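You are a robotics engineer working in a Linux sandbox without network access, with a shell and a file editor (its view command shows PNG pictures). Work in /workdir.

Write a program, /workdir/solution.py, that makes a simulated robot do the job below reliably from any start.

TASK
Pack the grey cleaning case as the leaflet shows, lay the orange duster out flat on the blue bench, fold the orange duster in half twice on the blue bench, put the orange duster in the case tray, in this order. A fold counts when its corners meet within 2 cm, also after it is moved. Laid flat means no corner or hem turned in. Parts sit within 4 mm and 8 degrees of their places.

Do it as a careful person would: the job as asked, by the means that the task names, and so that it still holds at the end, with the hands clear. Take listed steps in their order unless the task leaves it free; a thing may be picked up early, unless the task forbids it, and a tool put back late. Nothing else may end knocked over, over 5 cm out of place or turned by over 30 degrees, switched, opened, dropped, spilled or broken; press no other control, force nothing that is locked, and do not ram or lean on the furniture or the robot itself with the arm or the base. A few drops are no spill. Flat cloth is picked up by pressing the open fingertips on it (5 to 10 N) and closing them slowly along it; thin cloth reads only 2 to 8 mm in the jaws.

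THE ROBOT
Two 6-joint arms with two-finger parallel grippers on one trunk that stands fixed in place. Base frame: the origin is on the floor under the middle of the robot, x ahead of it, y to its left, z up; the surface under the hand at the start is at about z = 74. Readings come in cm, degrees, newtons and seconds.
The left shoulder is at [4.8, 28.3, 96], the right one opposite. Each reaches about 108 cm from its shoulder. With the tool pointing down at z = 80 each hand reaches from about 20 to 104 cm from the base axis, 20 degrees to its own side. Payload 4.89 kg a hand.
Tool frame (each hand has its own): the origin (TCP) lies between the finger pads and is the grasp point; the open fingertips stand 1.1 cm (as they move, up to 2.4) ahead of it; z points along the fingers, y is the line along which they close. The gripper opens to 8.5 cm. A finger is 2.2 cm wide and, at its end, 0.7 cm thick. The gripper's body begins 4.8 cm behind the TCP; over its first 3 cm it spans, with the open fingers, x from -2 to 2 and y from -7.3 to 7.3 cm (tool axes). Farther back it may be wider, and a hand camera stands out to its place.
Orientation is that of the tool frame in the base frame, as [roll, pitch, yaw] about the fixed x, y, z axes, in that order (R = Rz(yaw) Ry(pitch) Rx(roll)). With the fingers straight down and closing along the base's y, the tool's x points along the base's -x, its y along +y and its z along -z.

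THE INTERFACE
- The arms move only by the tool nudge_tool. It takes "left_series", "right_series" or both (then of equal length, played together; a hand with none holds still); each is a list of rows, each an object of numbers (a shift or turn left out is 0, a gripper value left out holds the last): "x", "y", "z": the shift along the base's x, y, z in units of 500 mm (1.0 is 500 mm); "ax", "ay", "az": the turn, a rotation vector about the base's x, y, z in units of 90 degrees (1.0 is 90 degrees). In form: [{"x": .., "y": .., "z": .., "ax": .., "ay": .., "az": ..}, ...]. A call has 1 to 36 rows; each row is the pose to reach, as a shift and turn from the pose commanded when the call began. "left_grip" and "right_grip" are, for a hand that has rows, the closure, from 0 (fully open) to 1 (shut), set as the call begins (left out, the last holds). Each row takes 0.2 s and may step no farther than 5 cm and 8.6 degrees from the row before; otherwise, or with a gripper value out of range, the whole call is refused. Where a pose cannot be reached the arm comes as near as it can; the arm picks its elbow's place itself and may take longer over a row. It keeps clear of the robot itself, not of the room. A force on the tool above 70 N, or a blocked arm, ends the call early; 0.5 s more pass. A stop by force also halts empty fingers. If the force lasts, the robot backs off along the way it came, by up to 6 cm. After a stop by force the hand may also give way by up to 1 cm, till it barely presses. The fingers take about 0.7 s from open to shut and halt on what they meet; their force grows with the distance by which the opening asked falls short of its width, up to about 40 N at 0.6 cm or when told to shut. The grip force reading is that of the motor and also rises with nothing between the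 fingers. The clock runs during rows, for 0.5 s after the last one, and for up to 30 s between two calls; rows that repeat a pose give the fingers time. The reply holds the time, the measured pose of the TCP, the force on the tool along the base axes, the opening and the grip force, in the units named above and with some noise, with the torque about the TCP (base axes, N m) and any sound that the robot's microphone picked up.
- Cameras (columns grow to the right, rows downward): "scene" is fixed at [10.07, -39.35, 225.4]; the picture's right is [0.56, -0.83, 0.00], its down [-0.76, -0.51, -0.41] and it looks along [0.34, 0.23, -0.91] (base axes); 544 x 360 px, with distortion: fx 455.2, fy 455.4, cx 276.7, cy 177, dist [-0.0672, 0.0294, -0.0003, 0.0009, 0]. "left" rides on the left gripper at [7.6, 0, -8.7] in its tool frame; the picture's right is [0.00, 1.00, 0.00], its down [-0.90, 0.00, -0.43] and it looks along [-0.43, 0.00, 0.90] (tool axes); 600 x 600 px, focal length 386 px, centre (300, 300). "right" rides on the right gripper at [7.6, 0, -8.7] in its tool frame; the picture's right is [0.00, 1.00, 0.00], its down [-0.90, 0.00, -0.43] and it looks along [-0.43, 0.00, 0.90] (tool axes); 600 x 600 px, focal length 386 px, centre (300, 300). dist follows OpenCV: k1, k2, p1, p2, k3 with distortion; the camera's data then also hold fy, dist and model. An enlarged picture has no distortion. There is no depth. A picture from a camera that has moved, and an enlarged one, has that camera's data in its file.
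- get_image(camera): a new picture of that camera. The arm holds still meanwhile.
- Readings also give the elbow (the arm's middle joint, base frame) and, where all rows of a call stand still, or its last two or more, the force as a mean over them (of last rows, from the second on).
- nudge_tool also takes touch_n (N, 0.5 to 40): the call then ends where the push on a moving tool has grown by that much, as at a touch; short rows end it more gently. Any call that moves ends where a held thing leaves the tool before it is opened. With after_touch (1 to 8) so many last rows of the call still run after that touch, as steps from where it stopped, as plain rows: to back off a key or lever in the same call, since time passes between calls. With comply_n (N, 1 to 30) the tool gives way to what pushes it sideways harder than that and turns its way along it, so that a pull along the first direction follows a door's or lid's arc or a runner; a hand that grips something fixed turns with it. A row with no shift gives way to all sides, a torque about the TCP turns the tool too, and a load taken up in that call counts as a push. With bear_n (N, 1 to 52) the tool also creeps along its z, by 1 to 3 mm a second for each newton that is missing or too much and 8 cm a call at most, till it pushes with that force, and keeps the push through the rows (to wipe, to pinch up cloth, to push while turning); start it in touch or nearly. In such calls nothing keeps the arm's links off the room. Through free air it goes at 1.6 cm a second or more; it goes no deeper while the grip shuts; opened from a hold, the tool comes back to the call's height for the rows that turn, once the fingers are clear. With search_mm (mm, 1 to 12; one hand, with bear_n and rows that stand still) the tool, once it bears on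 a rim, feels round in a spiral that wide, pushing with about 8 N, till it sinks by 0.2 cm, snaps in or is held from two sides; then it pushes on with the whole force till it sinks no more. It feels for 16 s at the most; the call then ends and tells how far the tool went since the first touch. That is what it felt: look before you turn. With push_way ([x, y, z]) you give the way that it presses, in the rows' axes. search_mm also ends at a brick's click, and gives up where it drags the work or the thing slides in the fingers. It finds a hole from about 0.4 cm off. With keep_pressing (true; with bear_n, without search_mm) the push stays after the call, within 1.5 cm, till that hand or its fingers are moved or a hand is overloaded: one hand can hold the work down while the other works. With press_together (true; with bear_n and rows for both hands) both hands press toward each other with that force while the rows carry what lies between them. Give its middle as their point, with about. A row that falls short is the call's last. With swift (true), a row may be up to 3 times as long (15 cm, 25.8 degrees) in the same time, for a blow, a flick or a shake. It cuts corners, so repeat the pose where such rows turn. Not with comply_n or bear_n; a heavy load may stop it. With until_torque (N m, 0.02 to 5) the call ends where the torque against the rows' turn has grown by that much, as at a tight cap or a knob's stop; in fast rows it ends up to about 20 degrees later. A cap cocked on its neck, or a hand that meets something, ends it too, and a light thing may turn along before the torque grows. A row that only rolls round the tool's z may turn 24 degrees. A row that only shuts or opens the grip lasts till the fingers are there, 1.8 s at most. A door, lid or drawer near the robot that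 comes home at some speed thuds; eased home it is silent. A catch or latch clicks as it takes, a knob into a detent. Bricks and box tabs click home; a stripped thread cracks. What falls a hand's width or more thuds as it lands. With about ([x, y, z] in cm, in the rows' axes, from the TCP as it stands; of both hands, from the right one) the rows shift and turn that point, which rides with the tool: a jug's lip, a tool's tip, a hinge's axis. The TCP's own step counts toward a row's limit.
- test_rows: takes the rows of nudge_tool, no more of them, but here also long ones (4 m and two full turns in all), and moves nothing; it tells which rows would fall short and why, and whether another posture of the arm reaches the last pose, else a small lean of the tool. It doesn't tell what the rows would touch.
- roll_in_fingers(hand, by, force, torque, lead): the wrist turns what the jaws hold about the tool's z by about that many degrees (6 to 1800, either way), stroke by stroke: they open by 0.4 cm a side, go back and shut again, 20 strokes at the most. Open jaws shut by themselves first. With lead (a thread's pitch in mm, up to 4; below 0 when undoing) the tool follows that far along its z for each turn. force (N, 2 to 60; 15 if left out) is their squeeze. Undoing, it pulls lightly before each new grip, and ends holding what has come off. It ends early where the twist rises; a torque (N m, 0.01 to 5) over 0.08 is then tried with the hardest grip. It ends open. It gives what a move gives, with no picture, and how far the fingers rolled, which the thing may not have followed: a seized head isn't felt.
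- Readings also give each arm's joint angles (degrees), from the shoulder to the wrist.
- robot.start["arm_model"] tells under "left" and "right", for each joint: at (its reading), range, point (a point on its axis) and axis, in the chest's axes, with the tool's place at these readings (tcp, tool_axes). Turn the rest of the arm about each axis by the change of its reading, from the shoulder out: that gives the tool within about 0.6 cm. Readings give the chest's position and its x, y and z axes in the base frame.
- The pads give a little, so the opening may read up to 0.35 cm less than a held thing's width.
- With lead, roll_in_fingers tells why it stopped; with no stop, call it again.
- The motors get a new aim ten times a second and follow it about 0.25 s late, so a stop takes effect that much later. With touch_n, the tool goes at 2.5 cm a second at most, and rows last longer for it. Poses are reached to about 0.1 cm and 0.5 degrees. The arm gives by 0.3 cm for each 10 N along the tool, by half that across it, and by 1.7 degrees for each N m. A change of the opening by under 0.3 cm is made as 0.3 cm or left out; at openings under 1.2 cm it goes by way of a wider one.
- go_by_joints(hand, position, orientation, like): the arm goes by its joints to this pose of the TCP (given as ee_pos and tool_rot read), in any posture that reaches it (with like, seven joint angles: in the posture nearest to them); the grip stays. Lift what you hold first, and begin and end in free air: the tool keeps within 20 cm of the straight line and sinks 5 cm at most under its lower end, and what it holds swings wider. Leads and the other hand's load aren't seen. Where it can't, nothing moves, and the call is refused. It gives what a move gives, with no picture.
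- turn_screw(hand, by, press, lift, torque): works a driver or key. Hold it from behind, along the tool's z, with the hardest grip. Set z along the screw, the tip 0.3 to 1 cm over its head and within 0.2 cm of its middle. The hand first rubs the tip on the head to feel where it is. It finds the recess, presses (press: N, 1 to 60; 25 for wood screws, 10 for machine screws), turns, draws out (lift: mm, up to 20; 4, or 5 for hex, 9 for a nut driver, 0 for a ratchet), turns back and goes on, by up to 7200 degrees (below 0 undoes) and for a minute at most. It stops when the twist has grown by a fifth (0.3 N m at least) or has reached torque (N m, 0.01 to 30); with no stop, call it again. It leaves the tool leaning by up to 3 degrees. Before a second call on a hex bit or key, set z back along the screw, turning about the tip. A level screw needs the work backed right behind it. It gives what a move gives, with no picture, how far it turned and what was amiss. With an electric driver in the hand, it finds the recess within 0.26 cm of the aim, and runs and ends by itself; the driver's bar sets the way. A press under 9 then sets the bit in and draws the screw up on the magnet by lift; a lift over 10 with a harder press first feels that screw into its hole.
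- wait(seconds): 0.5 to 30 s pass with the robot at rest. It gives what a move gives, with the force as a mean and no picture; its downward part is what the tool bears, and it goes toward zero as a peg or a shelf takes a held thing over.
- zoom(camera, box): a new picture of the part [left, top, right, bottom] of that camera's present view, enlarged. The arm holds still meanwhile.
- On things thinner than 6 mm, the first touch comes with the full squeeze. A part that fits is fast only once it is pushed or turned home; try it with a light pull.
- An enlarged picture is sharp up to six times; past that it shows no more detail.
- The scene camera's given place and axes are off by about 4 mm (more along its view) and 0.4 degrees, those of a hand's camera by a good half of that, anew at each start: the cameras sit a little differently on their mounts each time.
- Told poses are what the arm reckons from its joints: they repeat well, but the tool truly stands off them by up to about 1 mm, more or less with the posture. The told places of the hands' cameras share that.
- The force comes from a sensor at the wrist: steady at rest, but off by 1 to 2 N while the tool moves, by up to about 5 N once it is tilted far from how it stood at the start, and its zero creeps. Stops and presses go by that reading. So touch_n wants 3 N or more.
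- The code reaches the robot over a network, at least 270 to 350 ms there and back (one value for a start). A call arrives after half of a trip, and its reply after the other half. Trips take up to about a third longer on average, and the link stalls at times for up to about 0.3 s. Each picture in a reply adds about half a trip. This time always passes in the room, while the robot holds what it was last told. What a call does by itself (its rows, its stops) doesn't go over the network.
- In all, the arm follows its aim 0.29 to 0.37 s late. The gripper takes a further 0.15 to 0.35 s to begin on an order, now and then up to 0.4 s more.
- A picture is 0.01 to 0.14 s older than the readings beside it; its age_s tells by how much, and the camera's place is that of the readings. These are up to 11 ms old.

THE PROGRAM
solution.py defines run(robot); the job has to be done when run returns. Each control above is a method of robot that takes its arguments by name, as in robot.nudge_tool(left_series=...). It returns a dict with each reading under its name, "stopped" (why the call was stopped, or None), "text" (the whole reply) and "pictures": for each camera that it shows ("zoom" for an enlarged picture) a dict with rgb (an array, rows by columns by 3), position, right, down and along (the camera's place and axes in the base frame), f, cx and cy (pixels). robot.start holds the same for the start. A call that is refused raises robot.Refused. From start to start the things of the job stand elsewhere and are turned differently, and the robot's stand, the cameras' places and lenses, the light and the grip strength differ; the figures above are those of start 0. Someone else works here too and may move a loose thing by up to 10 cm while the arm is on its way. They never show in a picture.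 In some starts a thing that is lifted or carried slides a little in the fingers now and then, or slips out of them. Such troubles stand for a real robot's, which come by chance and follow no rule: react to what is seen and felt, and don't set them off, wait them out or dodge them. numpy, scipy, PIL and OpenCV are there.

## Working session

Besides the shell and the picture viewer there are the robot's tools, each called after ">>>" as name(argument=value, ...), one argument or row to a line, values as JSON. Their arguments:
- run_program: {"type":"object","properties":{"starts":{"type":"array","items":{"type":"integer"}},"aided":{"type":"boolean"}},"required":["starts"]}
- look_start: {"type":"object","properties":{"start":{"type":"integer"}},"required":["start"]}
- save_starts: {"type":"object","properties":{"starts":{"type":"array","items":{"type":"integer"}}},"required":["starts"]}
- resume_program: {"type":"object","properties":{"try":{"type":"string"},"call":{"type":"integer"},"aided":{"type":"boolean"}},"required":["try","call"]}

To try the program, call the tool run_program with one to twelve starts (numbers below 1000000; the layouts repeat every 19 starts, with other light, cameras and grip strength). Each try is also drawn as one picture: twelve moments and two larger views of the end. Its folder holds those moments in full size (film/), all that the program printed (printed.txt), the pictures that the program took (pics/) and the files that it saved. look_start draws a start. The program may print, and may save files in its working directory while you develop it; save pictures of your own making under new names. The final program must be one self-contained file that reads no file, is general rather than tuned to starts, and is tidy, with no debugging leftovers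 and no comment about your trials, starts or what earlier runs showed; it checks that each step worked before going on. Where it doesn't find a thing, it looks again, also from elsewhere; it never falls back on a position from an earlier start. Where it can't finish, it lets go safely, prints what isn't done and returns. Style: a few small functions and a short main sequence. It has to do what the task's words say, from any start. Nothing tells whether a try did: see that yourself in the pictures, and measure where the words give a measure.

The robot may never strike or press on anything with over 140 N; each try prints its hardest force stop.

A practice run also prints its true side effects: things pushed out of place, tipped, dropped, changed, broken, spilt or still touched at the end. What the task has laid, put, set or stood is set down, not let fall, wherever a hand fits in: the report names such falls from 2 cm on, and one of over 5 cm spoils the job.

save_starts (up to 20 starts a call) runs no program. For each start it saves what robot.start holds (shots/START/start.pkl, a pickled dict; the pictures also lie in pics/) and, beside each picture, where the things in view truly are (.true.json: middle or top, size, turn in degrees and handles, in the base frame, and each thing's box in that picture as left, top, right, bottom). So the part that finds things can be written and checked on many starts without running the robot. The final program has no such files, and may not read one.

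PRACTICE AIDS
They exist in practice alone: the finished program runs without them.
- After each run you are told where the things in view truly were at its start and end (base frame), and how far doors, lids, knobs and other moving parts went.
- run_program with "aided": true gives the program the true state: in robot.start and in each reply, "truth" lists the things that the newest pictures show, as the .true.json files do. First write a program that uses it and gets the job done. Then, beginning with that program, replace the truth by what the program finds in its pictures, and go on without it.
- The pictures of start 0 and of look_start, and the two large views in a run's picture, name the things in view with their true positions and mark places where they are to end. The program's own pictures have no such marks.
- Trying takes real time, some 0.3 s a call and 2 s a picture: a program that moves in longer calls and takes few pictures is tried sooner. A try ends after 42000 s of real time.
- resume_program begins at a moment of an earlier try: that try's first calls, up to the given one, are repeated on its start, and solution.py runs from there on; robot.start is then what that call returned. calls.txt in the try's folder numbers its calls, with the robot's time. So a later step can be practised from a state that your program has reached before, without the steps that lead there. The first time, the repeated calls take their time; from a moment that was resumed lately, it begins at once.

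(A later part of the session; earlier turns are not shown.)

View /workdir/view/a.png

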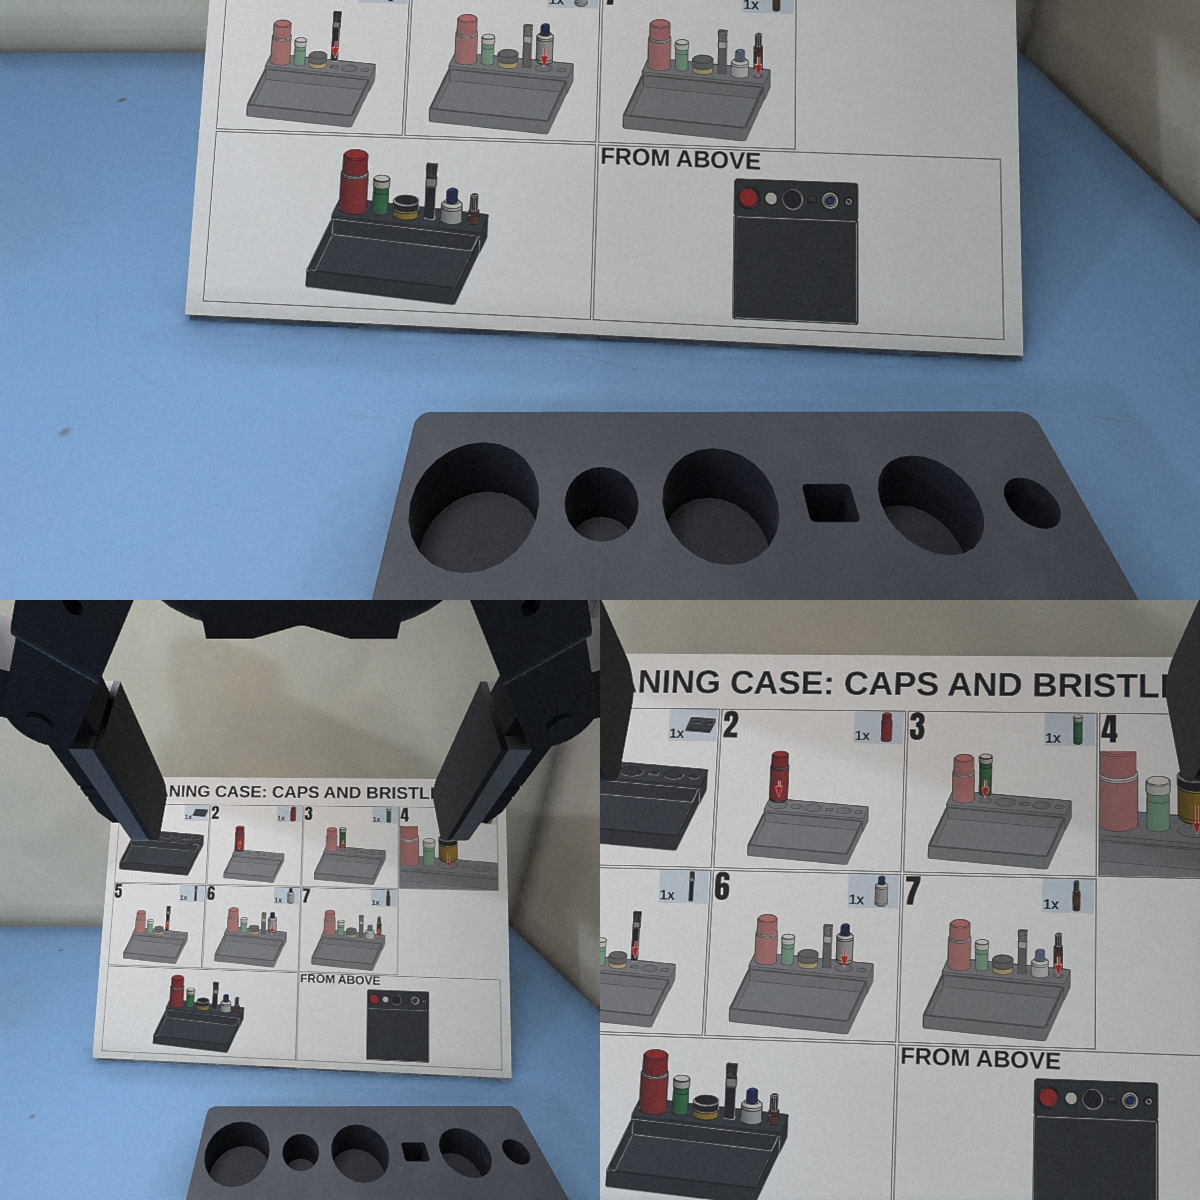

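View /workdir/runs/002_start7/pics/001_zoom.png

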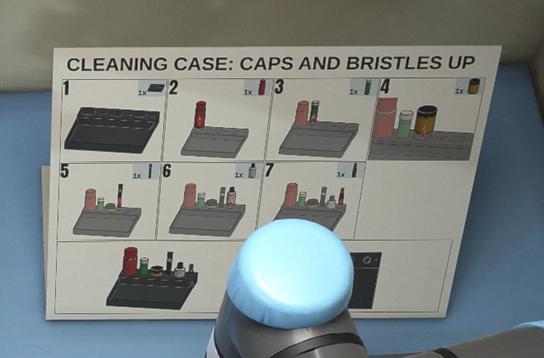

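View /workdir/runs/002_start7/pics/010_zoom.png

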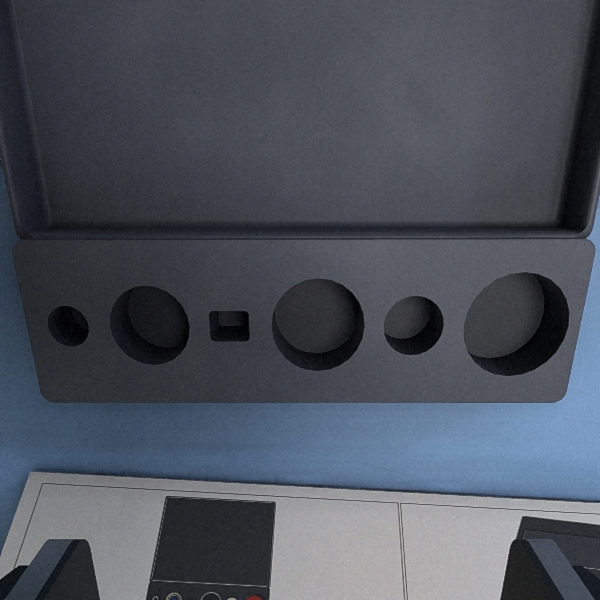

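```bash
mkdir -p /workdir/dev && cd /workdir/dev && cat > base.py <<'EOF'
import time
import cv2
import numpy as np
from scipy.spatial.transform import Rotation as Rot

BENCH = 74.0
DOWN = Rot.from_euler('xyz', [180, 0, 180], degrees=True)
def rz(a): return Rot.from_euler('z', a, degrees=True)
def ry(a): return Rot.from_euler('y', a, degrees=True)
def rx(a): return Rot.from_euler('x', a, degrees=True)
def tool(yaw=0, tilt=0, roll=0): return rz(yaw) * ry(-tilt) * rx(roll) * DOWN

class Rig:
    def __init__(s, robot):
        s.robot = robot; s.r = robot.start; s.t0 = time.time(); s.truth = {}
        s.note(s.r)
    def note(s, r):
        for t in r.get('truth', []): s.truth[t['name']] = t
        if 'clock' in r: s.r = r
        return r
    def pos(s, h): return np.array(s.r[h + '_ee_pos'])
    def rot(s, h): return Rot.from_euler('xyz', s.r[h + '_tool_rot'], degrees=True)
    def gap(s, h): return s.r[h + '_finger_gap']
    def rows(s, poses, h):
        p0, R0 = s.pos(h), s.rot(h)
        return [dict(zip(['x','y','z','ax','ay','az'], map(float, list((p - p0) / 50) + list((R * R0.inv()).as_rotvec(degrees=True) / 90)))) for p, R in poses]
    def play(s, paths, **kw):
        n = len(next(iter(paths.values())))
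        for i in range(0, n, 36):
            t = time.time()
            s.note(s.robot.nudge_tool(**{h + '_series': s.rows(p[i:i + 36], h) for h, p in paths.items()}, **kw))
            print(f"[{s.r['clock']:.1f} real {time.time()-t:.1f}]", *[f"{h} {s.pos(h)} {s.r[h+'_tool_rot']} F{s.r[h+'_force']} gap {s.gap(h)} gf {s.r[h+'_gripper_force']}" for h in paths], s.r['stopped'] or '', [k for k in s.r if not k.startswith(('left_','right_','chest','left j','right j')) and k not in ('stopped','text','clock','truth','pictures')] or '')
            if s.r['stopped']: break
        return s.r['stopped']
    def move(s, goals, speed=20, turn=35, hold=0, **kw):
        legs = {}
        n = 1
        for h, g in goals.items():
            p0, R0 = s.pos(h), s.rot(h)
            p, R = g if isinstance(g, tuple) else (g, R0)
            d, w = np.array(p, float) - p0, (R * R0.inv()).as_rotvec(degrees=True)
            legs[h] = p0, R0, d, w
            n = max(n, int(np.ceil(max(np.linalg.norm(d) / speed, np.linalg.norm(w) / turn) / 0.2)))
        if n > 2:
            v = np.r_[0.4, np.ones(n - 1), 0.6, 0.25]
        else:
            v = np.ones(n)
        u = np.r_[np.cumsum(v) / v.sum(), np.ones(hold)]
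        return s.play({h: [(p0 + k * d, Rot.from_rotvec(k * w, degrees=True) * R0) for k in u] for h, (p0, R0, d, w) in legs.items()}, **kw)
    def grip(s, gaps, rows=1, **kw):
        return s.play({h: [(s.pos(h), s.rot(h))] * rows for h in gaps}, **{h + '_grip': float(np.clip(1 - g / 8.5, 0, 1)) for h, g in gaps.items()}, **kw)
    def look(s, cam, box=None):
        t = time.time()
        r = s.note(s.robot.get_image(camera=cam) if box is None else s.robot.zoom(camera=cam, box=box))
        print(f'look {cam} real {time.time()-t:.1f}')
        return r['pictures'][cam if box is None else 'zoom']
    def cloth(s):
        c = s.truth['orange duster']; print('   cloth', c['own_corners'], 'top', c['top_z'], 'open', c['lies_open'], c['centre']); return c
EOF
cat > exp1.py <<'EOF'
def run(robot):
    g = Rig(robot)
    c = g.cloth(); x, y, _ = c['centre']
    g.move({'left': ([x+2, y, 95], tool()), 'right': ([55, -25, 100], tool(90, 60))})
    g.look('left'); g.look('left', [150, 60, 450, 360])
    g.grip({'left': 5})
    g.move({'left': [x, y, 82]})
    g.move({'left': [x, y, 75]}, touch_n=5)
    g.look('left')
    g.grip({'left': 0}, rows=8, bear_n=6)
    g.look('left'); g.cloth()
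    g.move({'left': [x, y, 95]})
    g.look('scene'); g.cloth()
    g.move({'left': [x, y, 120]})
    g.look('scene'); g.cloth()
    g.move({'right': ([x, y - 35, 103], tool(90, 65))})
    g.look('right'); g.cloth(); g.look('left')
    g.move({'left': ([x, y, 120], tool(90))})
    g.look('right'); g.cloth()
    g.move({'left': ([x, y, 120], tool(0))})
    g.look('right'); g.cloth()
EOF
cat base.py exp1.py > ../solution.py
```

```text
(no output)
```

>>> run_program(
  starts=[3],
  aided=true,
)

```text
start 3: the program ran to its end; ended at 38 s after 20 calls; force stops 0; side effects: ck cloth is still touched; picture: runs/003_start3/film.png
truly, at the start (base frame, cm): contact cleaner can middle [49.1, 33.6, 80.2], turned -89.0 degrees; swab tube middle [44.9, 0.9, 78.4], turned 133.0 degrees; polish jar middle [57.0, 7.4, 76.7], turned 74.0 degrees; dusting brush middle [56.8, 24.8, 74.8], turned -117.0 degrees; spirit bottle middle [50.3, 40.6, 78.1], turned 8.0 degrees; dial oil vial middle [51.6, 16.1, 77.9], turned -91.0 degrees; orange duster middle [69.6, 23.5, 76.1], its own corners [[65.3, 21.3, 74.1], [71.4, 15.5, 74.1], [63.8, 23.5, 74.7], [72.0, 34.8, 74.1]], 23% lying open; blue bench top [74.8, -3.5, 74.0], turned -90.0 degrees; case tray top [54.7, -34.0, 74.4], turned -90.0 degrees; grey cleaning case middle [58.3, -34.0, 75.8], turned -90.0 degrees; leaflet middle [87.1, -39.0, 87.3], turned -87.0 degrees
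truly, at the end (base frame, cm): contact cleaner can middle [49.1, 33.6, 80.2], turned -89.0 degrees; swab tube middle [44.9, 0.9, 78.4], turned 133.0 degrees; polish jar middle [57.0, 7.4, 76.7], turned 74.0 degrees; dusting brush middle [56.8, 24.8, 74.8], turned -117.0 degrees; spirit bottle middle [50.3, 40.6, 78.1], turned 8.0 degrees; dial oil vial middle [51.6, 16.1, 77.9], turned -91.0 degrees; orange duster middle [70.0, 23.6, 111.6], its own corners [[69.4, 24.2, 101.3], [74.2, 20.7, 105.7], [62.5, 22.9, 116.7], [68.1, 24.1, 98.3]], 12% lying open; blue bench top [74.8, -3.5, 74.0], turned -90.0 degrees; case tray top [54.7, -34.0, 74.4], turned -90.0 degrees; grey cleaning case middle [58.3, -34.0, 75.8], turned -90.0 degrees; leaflet middle [87.1, -39.0, 87.3], turned -87.0 degrees
   cloth [[65.3, 21.3, 74.1], [71.4, 15.5, 74.1], [63.8, 23.5, 74.7], [72.0, 34.8, 74.1]] top 80.5 open 0.23 [69.6, 23.5, 76.1]
[4.3 real 3.7] left [71.59 23.55 94.94] [180.0, 0.0, -180.0] F[-0.5, 0.7, -0.1] gap 8.52 gf 0.1 right [ 55.   -24.99  99.99] [-180.0, 60.1, -90.2] F[1.4, 0.7, -0.5] gap 8.52 gf 0.1  
look left real 0.9
look left real 1.0
[7.0 real 1.4] left [71.59 23.56 94.96] [180.0, 0.0, -180.0] F[-0.7, 0.9, -0.4] gap 5.04 gf 0.1  
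[9.2 real 2.9] left [69.65 23.44 82.01] [180.0, 0.0, -180.0] F[0.4, 0.5, 0.3] gap 5.04 gf 0.0  
[12.6 real 17.6] left [69.6  23.48 76.9 ] [-179.9, 0.0, -180.0] F[0.7, 0.0, 2.3] gap 5.04 gf 0.0 stopped in row 2 (left hand): the force on the tool changed by as much as was asked; the commanded pose now lies on the row's line, as far along as the tool got ['stopped in row 2 (left hand)']
look left real 3.6
[18.4 real 53.5] left [69.63 23.45 77.16] [179.9, 0.4, 180.0] F[0.8, 1.5, 4.8] gap 0.39 gf 30.6  
look left real 4.3
   cloth [[65.1, 22.3, 74.1], [71.3, 15.4, 74.1], [62.9, 23.6, 74.1], [71.9, 34.7, 74.1]] top 78.2 open 0.21 [69.8, 24.1, 75.2]
[21.3 real 20.9] left [69.52 23.56 94.75] [179.9, 0.2, 180.0] F[0.0, 0.4, -0.3] gap 0.36 gf 31.0  
look scene real 3.1
   cloth [[70.1, 23.8, 76.7], [74.2, 20.5, 80.6], [62.4, 22.9, 91.5], [69.0, 23.7, 74.1]] top 95.9 open 0.14 [70.0, 23.7, 86.6]
[24.7 real 20.1] left [ 69.6   23.46 120.03] [179.9, 0.1, 180.0] F[-0.2, 0.3, -0.7] gap 0.36 gf 30.9  
look scene real 2.9
   cloth [[69.9, 24.2, 101.9], [74.1, 20.5, 105.8], [62.5, 22.7, 116.7], [68.5, 24.2, 98.6]] top 121.1 open 0.13 [70.0, 23.6, 111.8]
[27.8 real 18.4] right [ 69.6  -11.49 103.04] [179.6, 64.9, -90.1] F[1.3, 0.9, -0.9] gap 8.52 gf 0.1  
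look right real 3.4
   cloth [[69.9, 24.2, 101.9], [74.1, 20.6, 105.8], [62.5, 22.8, 116.7], [68.5, 24.3, 98.6]] top 121.1 open 0.14 [70.0, 23.7, 111.8]
look left real 3.8
[32.9 real 34.3] left [ 69.67  23.52 119.99] [180.0, -0.1, -90.1] F[-0.4, 0.3, -0.4] gap 0.33 gf 30.4  
look right real 4.1
   cloth [[69.3, 23.8, 101.7], [72.9, 27.7, 105.8], [70.3, 16.3, 116.6], [68.9, 22.2, 98.4]] top 121.2 open 0.13 [69.6, 23.9, 111.7]
[37.6 real 33.4] left [ 69.59  23.51 120.01] [-179.8, -0.2, -179.8] F[0.4, 0.9, 0.4] gap 0.33 gf 31.1  
look right real 3.4
   cloth [[69.4, 24.1, 101.3], [74.2, 20.7, 105.7], [62.5, 22.9, 116.7], [68.0, 24.2, 98.3]] top 121.3 open 0.12 [70.0, 23.6, 111.6]
```

```bash
cd /workdir; which gcc g++ cc clang rustc go tcc; pip list 2>/dev/null; cat > dev/mont.py <<'EOF'
import sys,glob,cv2,numpy as np,os
def mont(files,out,cols=3,size=500):
    ims=[]
    for f in files:
        im=cv2.imread(f); s=size/max(im.shape[:2]); im=cv2.resize(im,None,fx=s,fy=s,interpolation=cv2.INTER_AREA)
        cv2.putText(im,os.path.basename(f)[:-4],(4,16),0,0.55,(0,255,255),2); ims.append(im)
    H=max(i.shape[0] for i in ims)
    ims=[cv2.copyMakeBorder(i,0,H-i.shape[0],0,size-i.shape[1],0) for i in ims]
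    while len(ims)%cols: ims.append(np.zeros_like(ims[0]))
    cv2.imwrite(out,np.vstack([np.hstack(ims[i:i+cols]) for i in range(0,len(ims),cols)]))
if __name__=='__main__':
    mont(sys.argv[4:],'/workdir/view/'+sys.argv[1]+'.png',int(sys.argv[2]),int(sys.argv[3]))
EOF
ls runs/003_start3/pics/*.png; python3 dev/mont.py a 4 450 $(ls runs/003_start3/pics/*.png | grep -v 000_)
```

```text
runs/003_start3/pics/000_left.png
runs/003_start3/pics/000_right.png
runs/003_start3/pics/000_scene.png
runs/003_start3/pics/002_left.png
runs/003_start3/pics/003_zoom.png
runs/003_start3/pics/009_left.png
runs/003_start3/pics/012_left.png
runs/003_start3/pics/014_scene.png
runs/003_start3/pics/016_scene.png
runs/003_start3/pics/018_right.png
runs/003_start3/pics/019_left.png
runs/003_start3/pics/022_right.png
runs/003_start3/pics/024_right.pngwhich: no gcc in (/usr/local/sbin:/usr/local/bin:/usr/sbin:/usr/bin:/sbin:/bin)
which: no g++ in (/usr/local/sbin:/usr/local/bin:/usr/sbin:/usr/bin:/sbin:/bin)
which: no cc in (/usr/local/sbin:/usr/local/bin:/usr/sbin:/usr/bin:/sbin:/bin)
which: no clang in (/usr/local/sbin:/usr/local/bin:/usr/sbin:/usr/bin:/sbin:/bin)
which: no rustc in (/usr/local/sbin:/usr/local/bin:/usr/sbin:/usr/bin:/sbin:/bin)
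which: no go in (/usr/local/sbin:/usr/local/bin:/usr/sbin:/usr/bin:/sbin:/bin)
which: no tcc in (/usr/local/sbin:/usr/local/bin:/usr/sbin:/usr/bin:/sbin:/bin)
```

View /workdir/view/a.png

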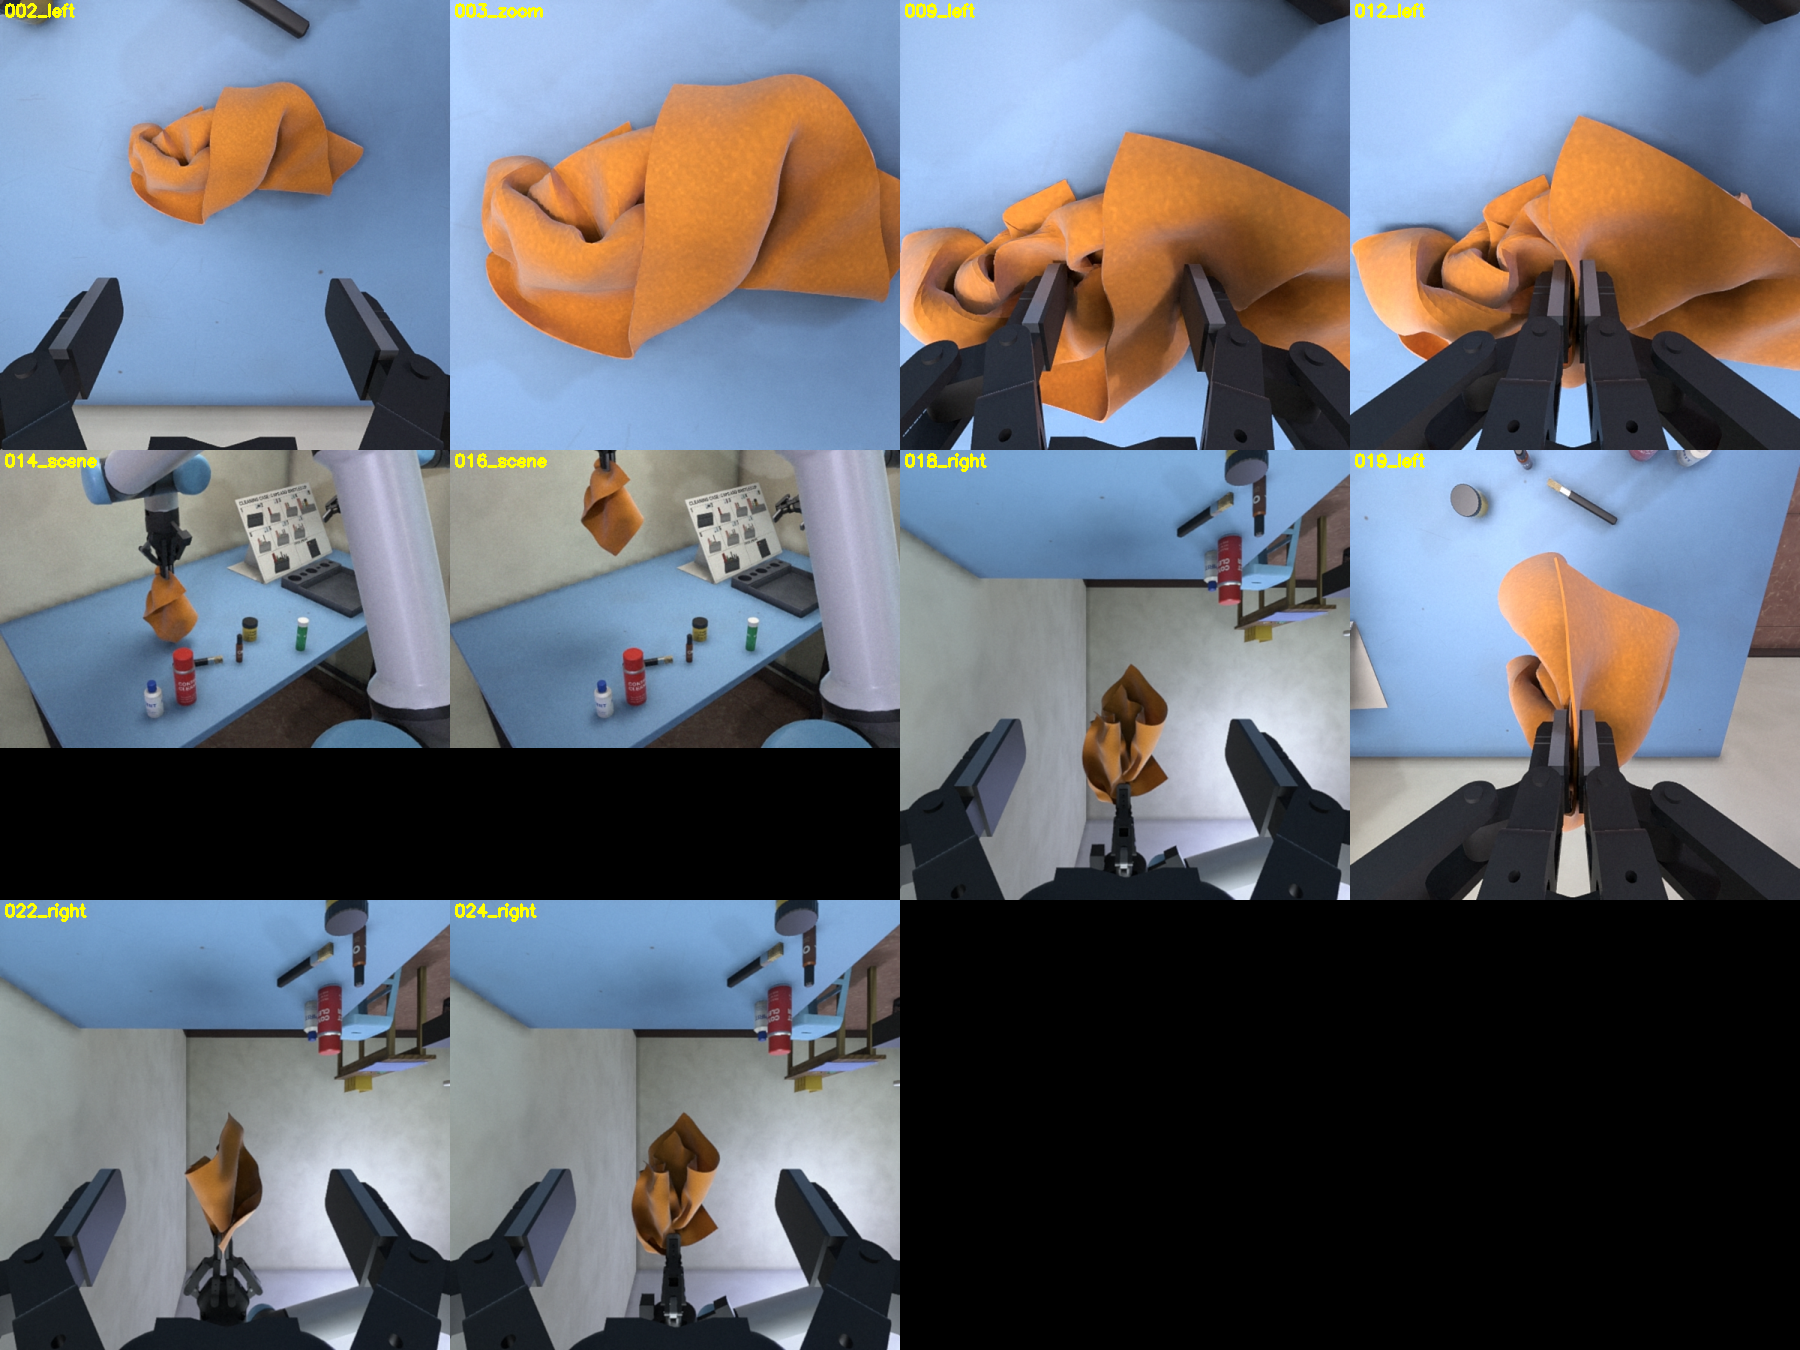

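```bash
cd /workdir; ls $(python3 -c "import numpy,os;print(os.path.dirname(os.path.dirname(numpy.__file__)))"); cat > dev/geo.py <<'EOF'
import json,cv2,numpy as np
def load(f):
    f=f[:-4] if f.endswith('.png') else f
    p=json.load(open(f+'.json'))
    for k in ('position','right','down','along','dist'):
        if k in p: p[k]=np.array(p[k],float)
    p['rgb']=cv2.imread(f+'.png')[:,:,::-1].copy()
    return p
def proj(p,P):
    d=np.asarray(P,float)-p['position']; z=d@p['along']
    return np.stack([p['cx']+p['f']*(d@p['right'])/z,p['cy']+p.get('fy',p['f'])*(d@p['down'])/z],-1)
def ortho(p,z,x0,x1,y0,y1,s=20):
    X,Y=np.meshgrid(np.arange(x1,x0,-1/s),np.arange(y1,y0,-1/s),indexing='ij')
    uv=proj(p,np.stack([X,Y,np.full_like(X,z)],-1)).astype(np.float32)
    return cv2.remap(p['rgb'],uv[...,0],uv[...,1],cv2.INTER_CUBIC)
EOF
cd dev; python3 -c "
from geo import *
p=load('../runs/002_start7/pics/010_zoom')
o=ortho(p,77.6,62.3,74.3,-48,-20,50)
o=np.clip(o.astype(float)*2.0,0,255).astype(np.uint8)
for k in range(0,29): cv2.line(o,(k*50,0),(k*50,15),(255,255,0)); cv2.putText(o,str(14-k),(k*50+2,28),0,0.4,(255,255,0))
for k in range(0,13): cv2.line(o,(0,k*50),(15,k*50),(255,255,0)); cv2.putText(o,str(16-k),(16,k*50+4),0,0.4,(255,255,0))
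cv2.imwrite('../view/a.png',o[:,:,::-1])
"
python3 - <<'EOF'
import pickle,cv2,numpy as np
for cam in ('left','right'):
    ims=[]
    for i in range(19):
        s=pickle.load(open(f'/workdir/shots/{i}/start.pkl','rb'))
        im=cv2.resize(s['pictures'][cam]['rgb'][:,:,::-1],(380,380),interpolation=cv2.INTER_AREA)
        cv2.putText(im,str(i),(5,25),0,0.9,(0,255,255),2); ims.append(im)
    ims.append(np.zeros_like(ims[0]))
    cv2.imwrite(f'/workdir/view/{cam}.png',np.vstack([np.hstack(ims[i:i+5]) for i in range(0,20,5)]))
EOF
```

```text
OpenGL
PIL
__pycache__
absl
absl_py-2.2.2.dist-info
etils
etils-1.12.0.dist-info
fsspec
fsspec-2024.12.0.dist-info
glfw
glfw-2.10.0.dist-info
importlib_resources
importlib_resources-6.4.4.dist-info
mujoco
mujoco-3.10.0.dist-info
mujoco.libs
numpy
numpy-2.3.5.dist-info
numpy.libs
pillow-12.3.0.dist-info
pillow.libs
pyopengl-3.1.10.dist-info
scipy
scipy-1.16.1.dist-info
scipy.libs
typing_extensions-4.15.0.dist-info
typing_extensions.py
zipp
zipp-3.21.0.dist-info
```

View /workdir/view/a.png

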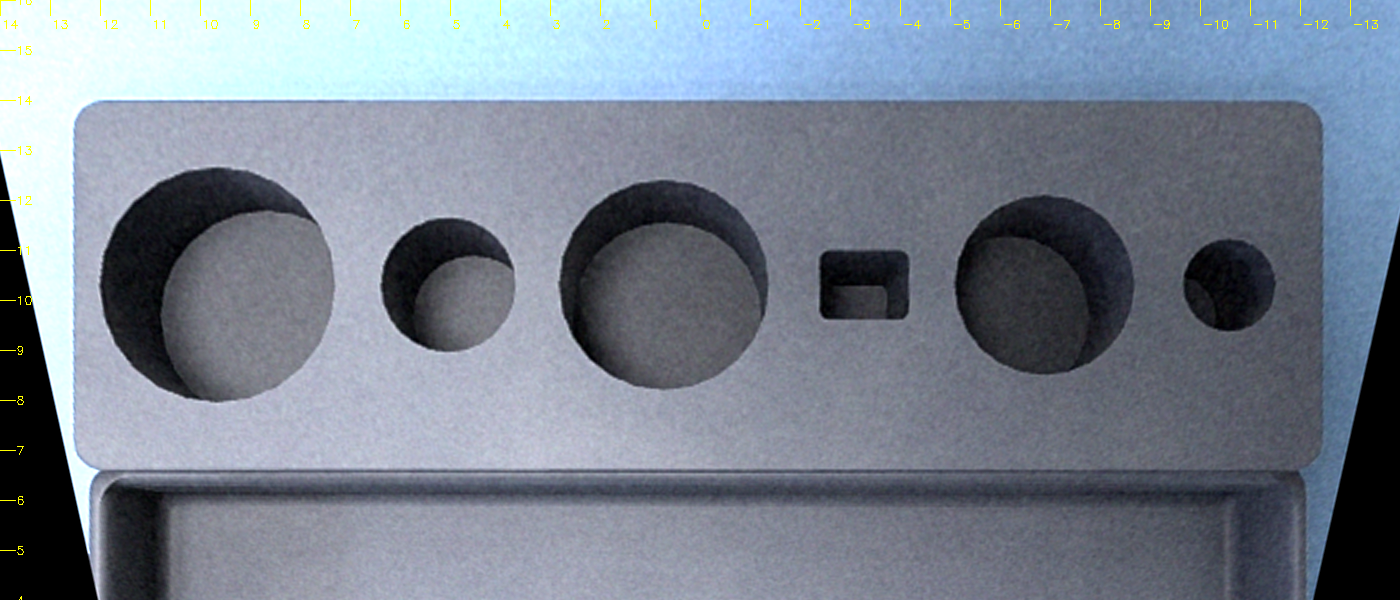

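View /workdir/view/left.png

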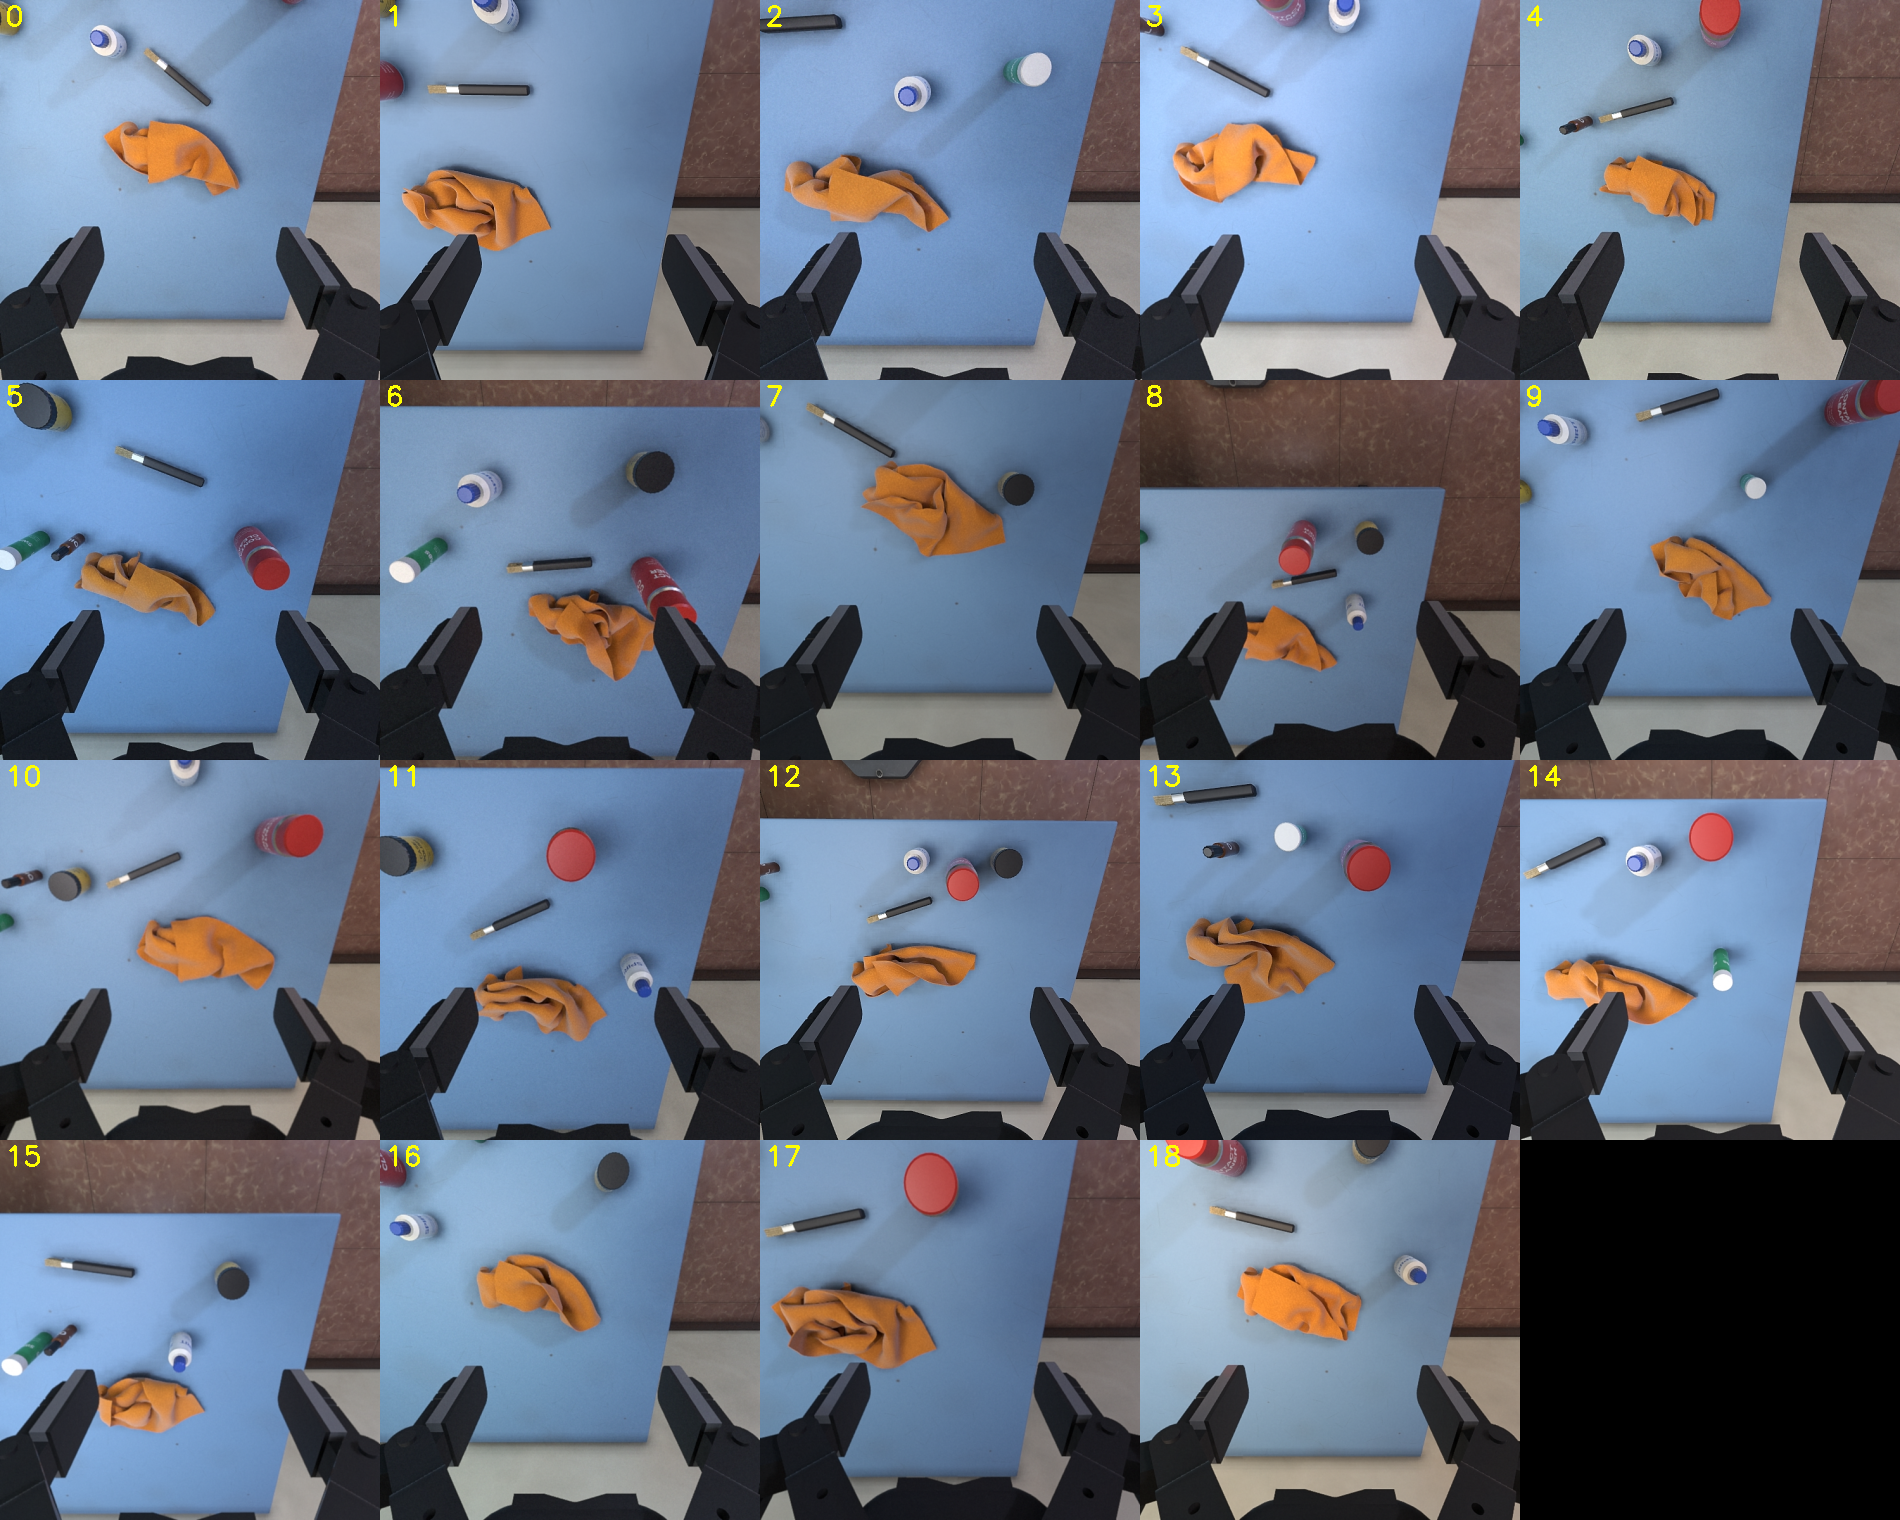

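View /workdir/view/right.png

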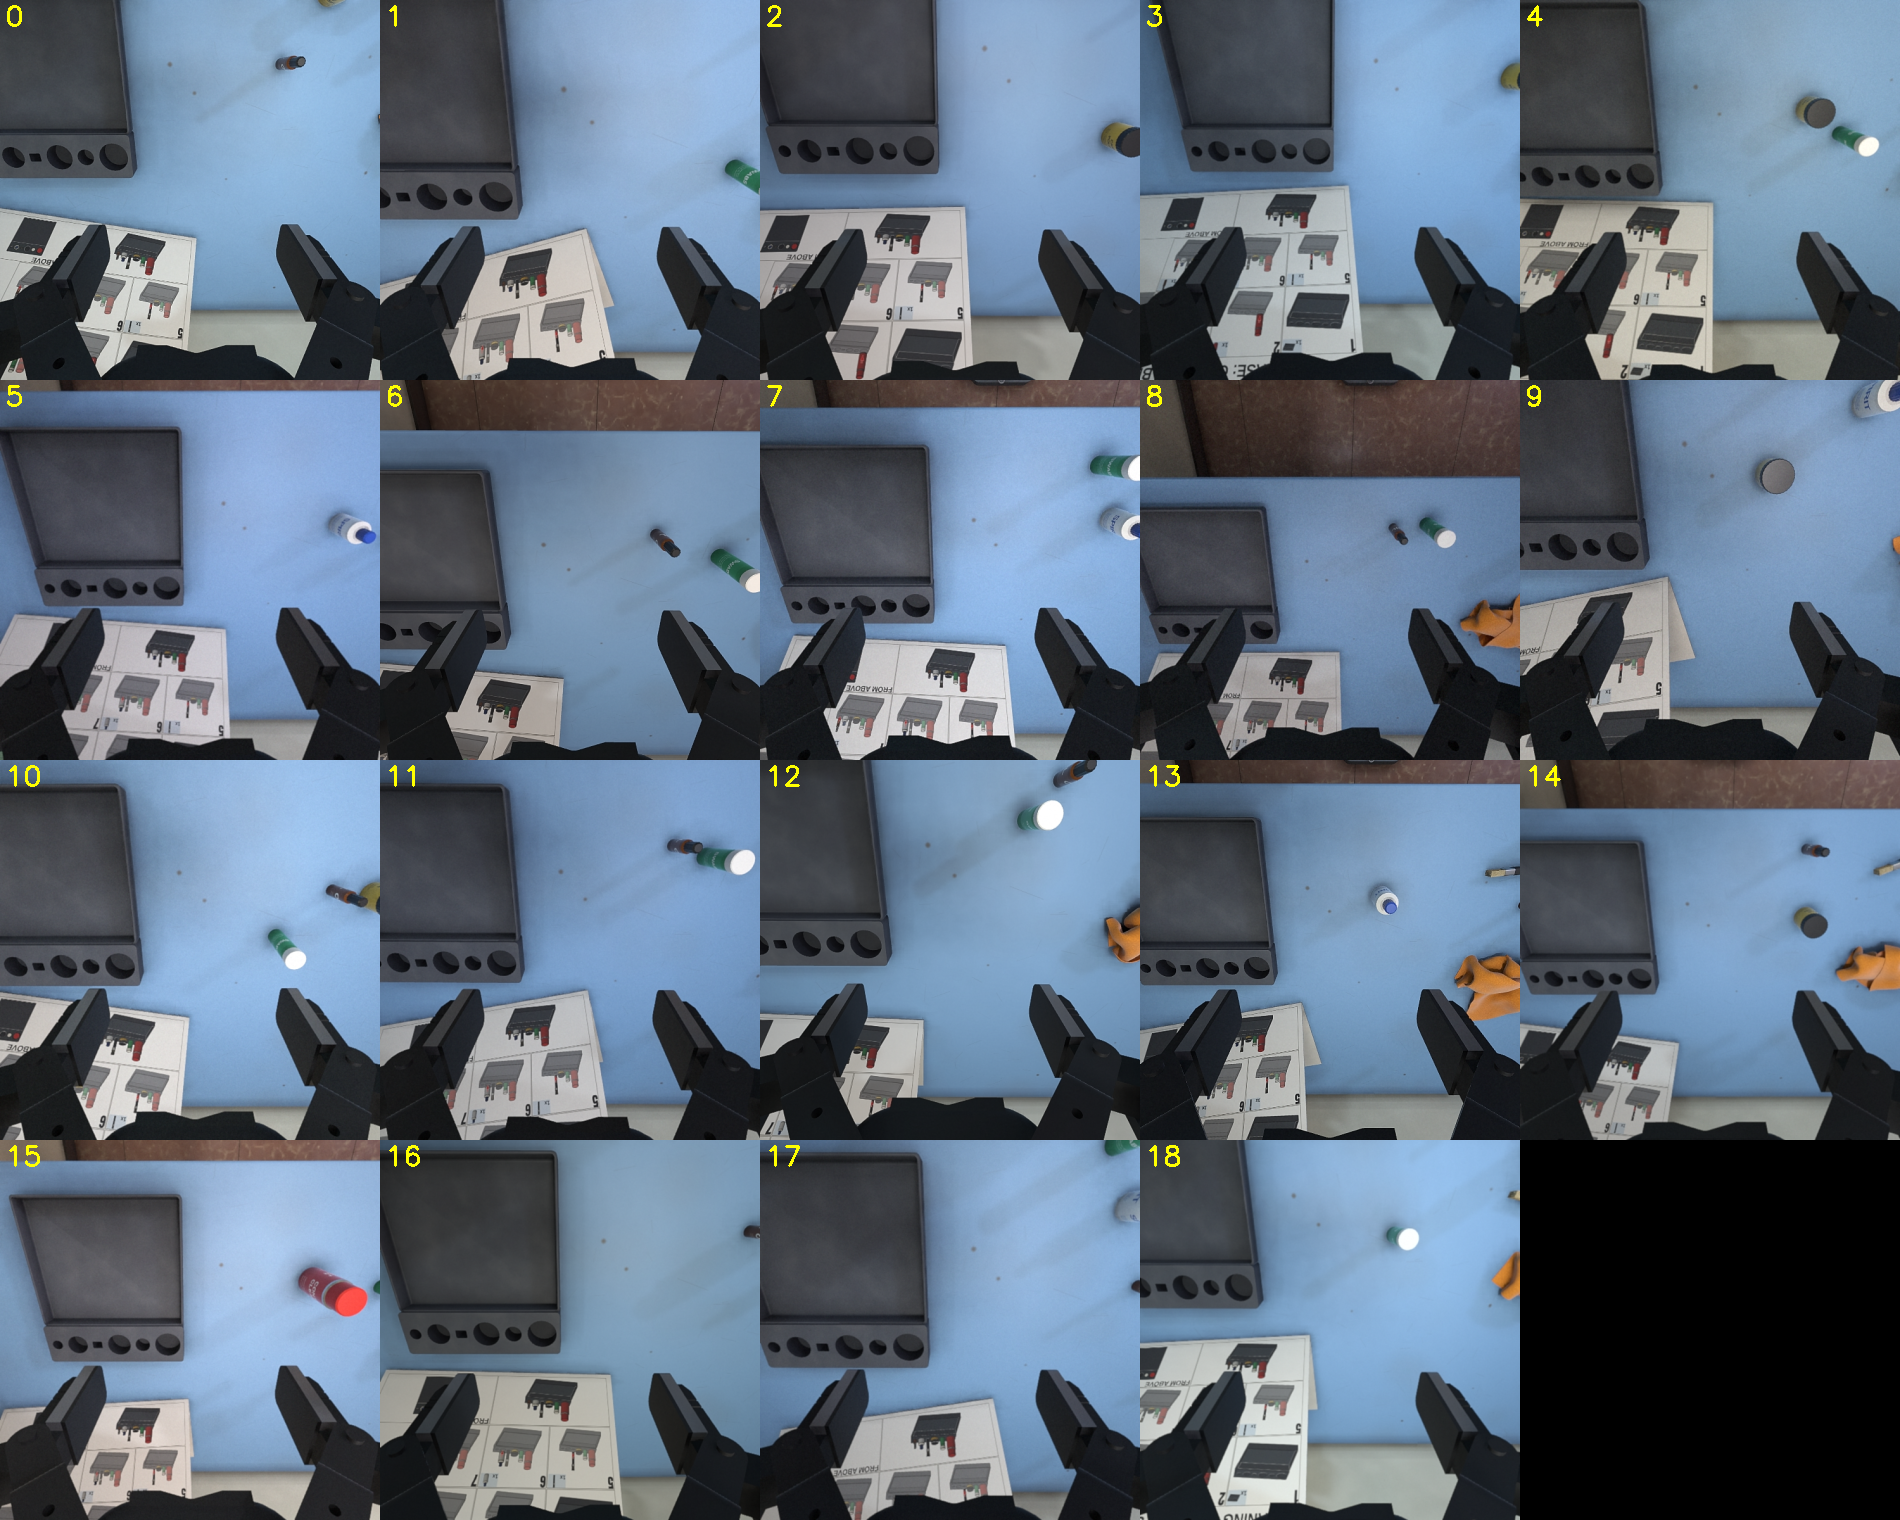

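```bash
cd /workdir/dev && cat > exp2.py <<'EOF'
def proj(p, P):
    d = np.asarray(P, float) - p['position']; z = d @ p['along']
    return np.stack([p['cx'] + p['f'] * (d @ p['right']) / z, p['cy'] + p.get('fy', p['f']) * (d @ p['down']) / z], -1)
def run(robot):
    g = Rig(robot)
    names = ['contact cleaner can', 'swab tube', 'polish jar', 'dusting brush', 'spirit bottle', 'dial oil vial']
    sc = robot.start['pictures']['scene']
    for n in names:
        u, v = proj(sc, g.truth[n]['centre'])
        g.look('scene', [int(u - 68), int(v - 45), int(u + 68), int(v + 45)])
    cx, cy, _ = g.truth['grey cleaning case']['centre']
    g.move({'left': ([55, 25, 112], tool()), 'right': ([cx, cy, 112], tool())})
    g.look('left'); g.look('right')
    for z, yaw in [(100, 0), (100, 90), (90, 90), (90, 0), (90, -90)]:
        g.move({'right': ([cx + 10.3, cy, z], tool(yaw))}, hold=1)
        g.look('right')
    for n in names:
        x, y, _ = g.truth[n]['centre']
        g.move({'left': ([x + 7.6, y, 91], tool())}, hold=1)
        p = g.look('left')
        u, v = proj(p, g.truth[n]['centre'])
        g.look('left', [int(u - 100), int(v - 100), int(u + 100), int(v + 100)])
    g.move({'right': ([cx - 3, cy + 5, 90], tool())})
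    for gap in (8.5, 6, 4, 2, 0):
        g.grip({'right': gap})
        g.move({'right': [cx - 3, cy + 5, 78]})
        g.move({'right': [cx - 3, cy + 5, 74]}, touch_n=4)
        g.move({'right': [cx - 3, cy + 5, 78]})
    g.move({'right': [cx - 3, cy + 13, 78]}, touch_n=12)
    g.look('right')
    g.move({'right': [cx - 3, cy + 5, 90]})
EOF
cat base.py exp2.py > ../solution.py
```

```text
(no output)
```

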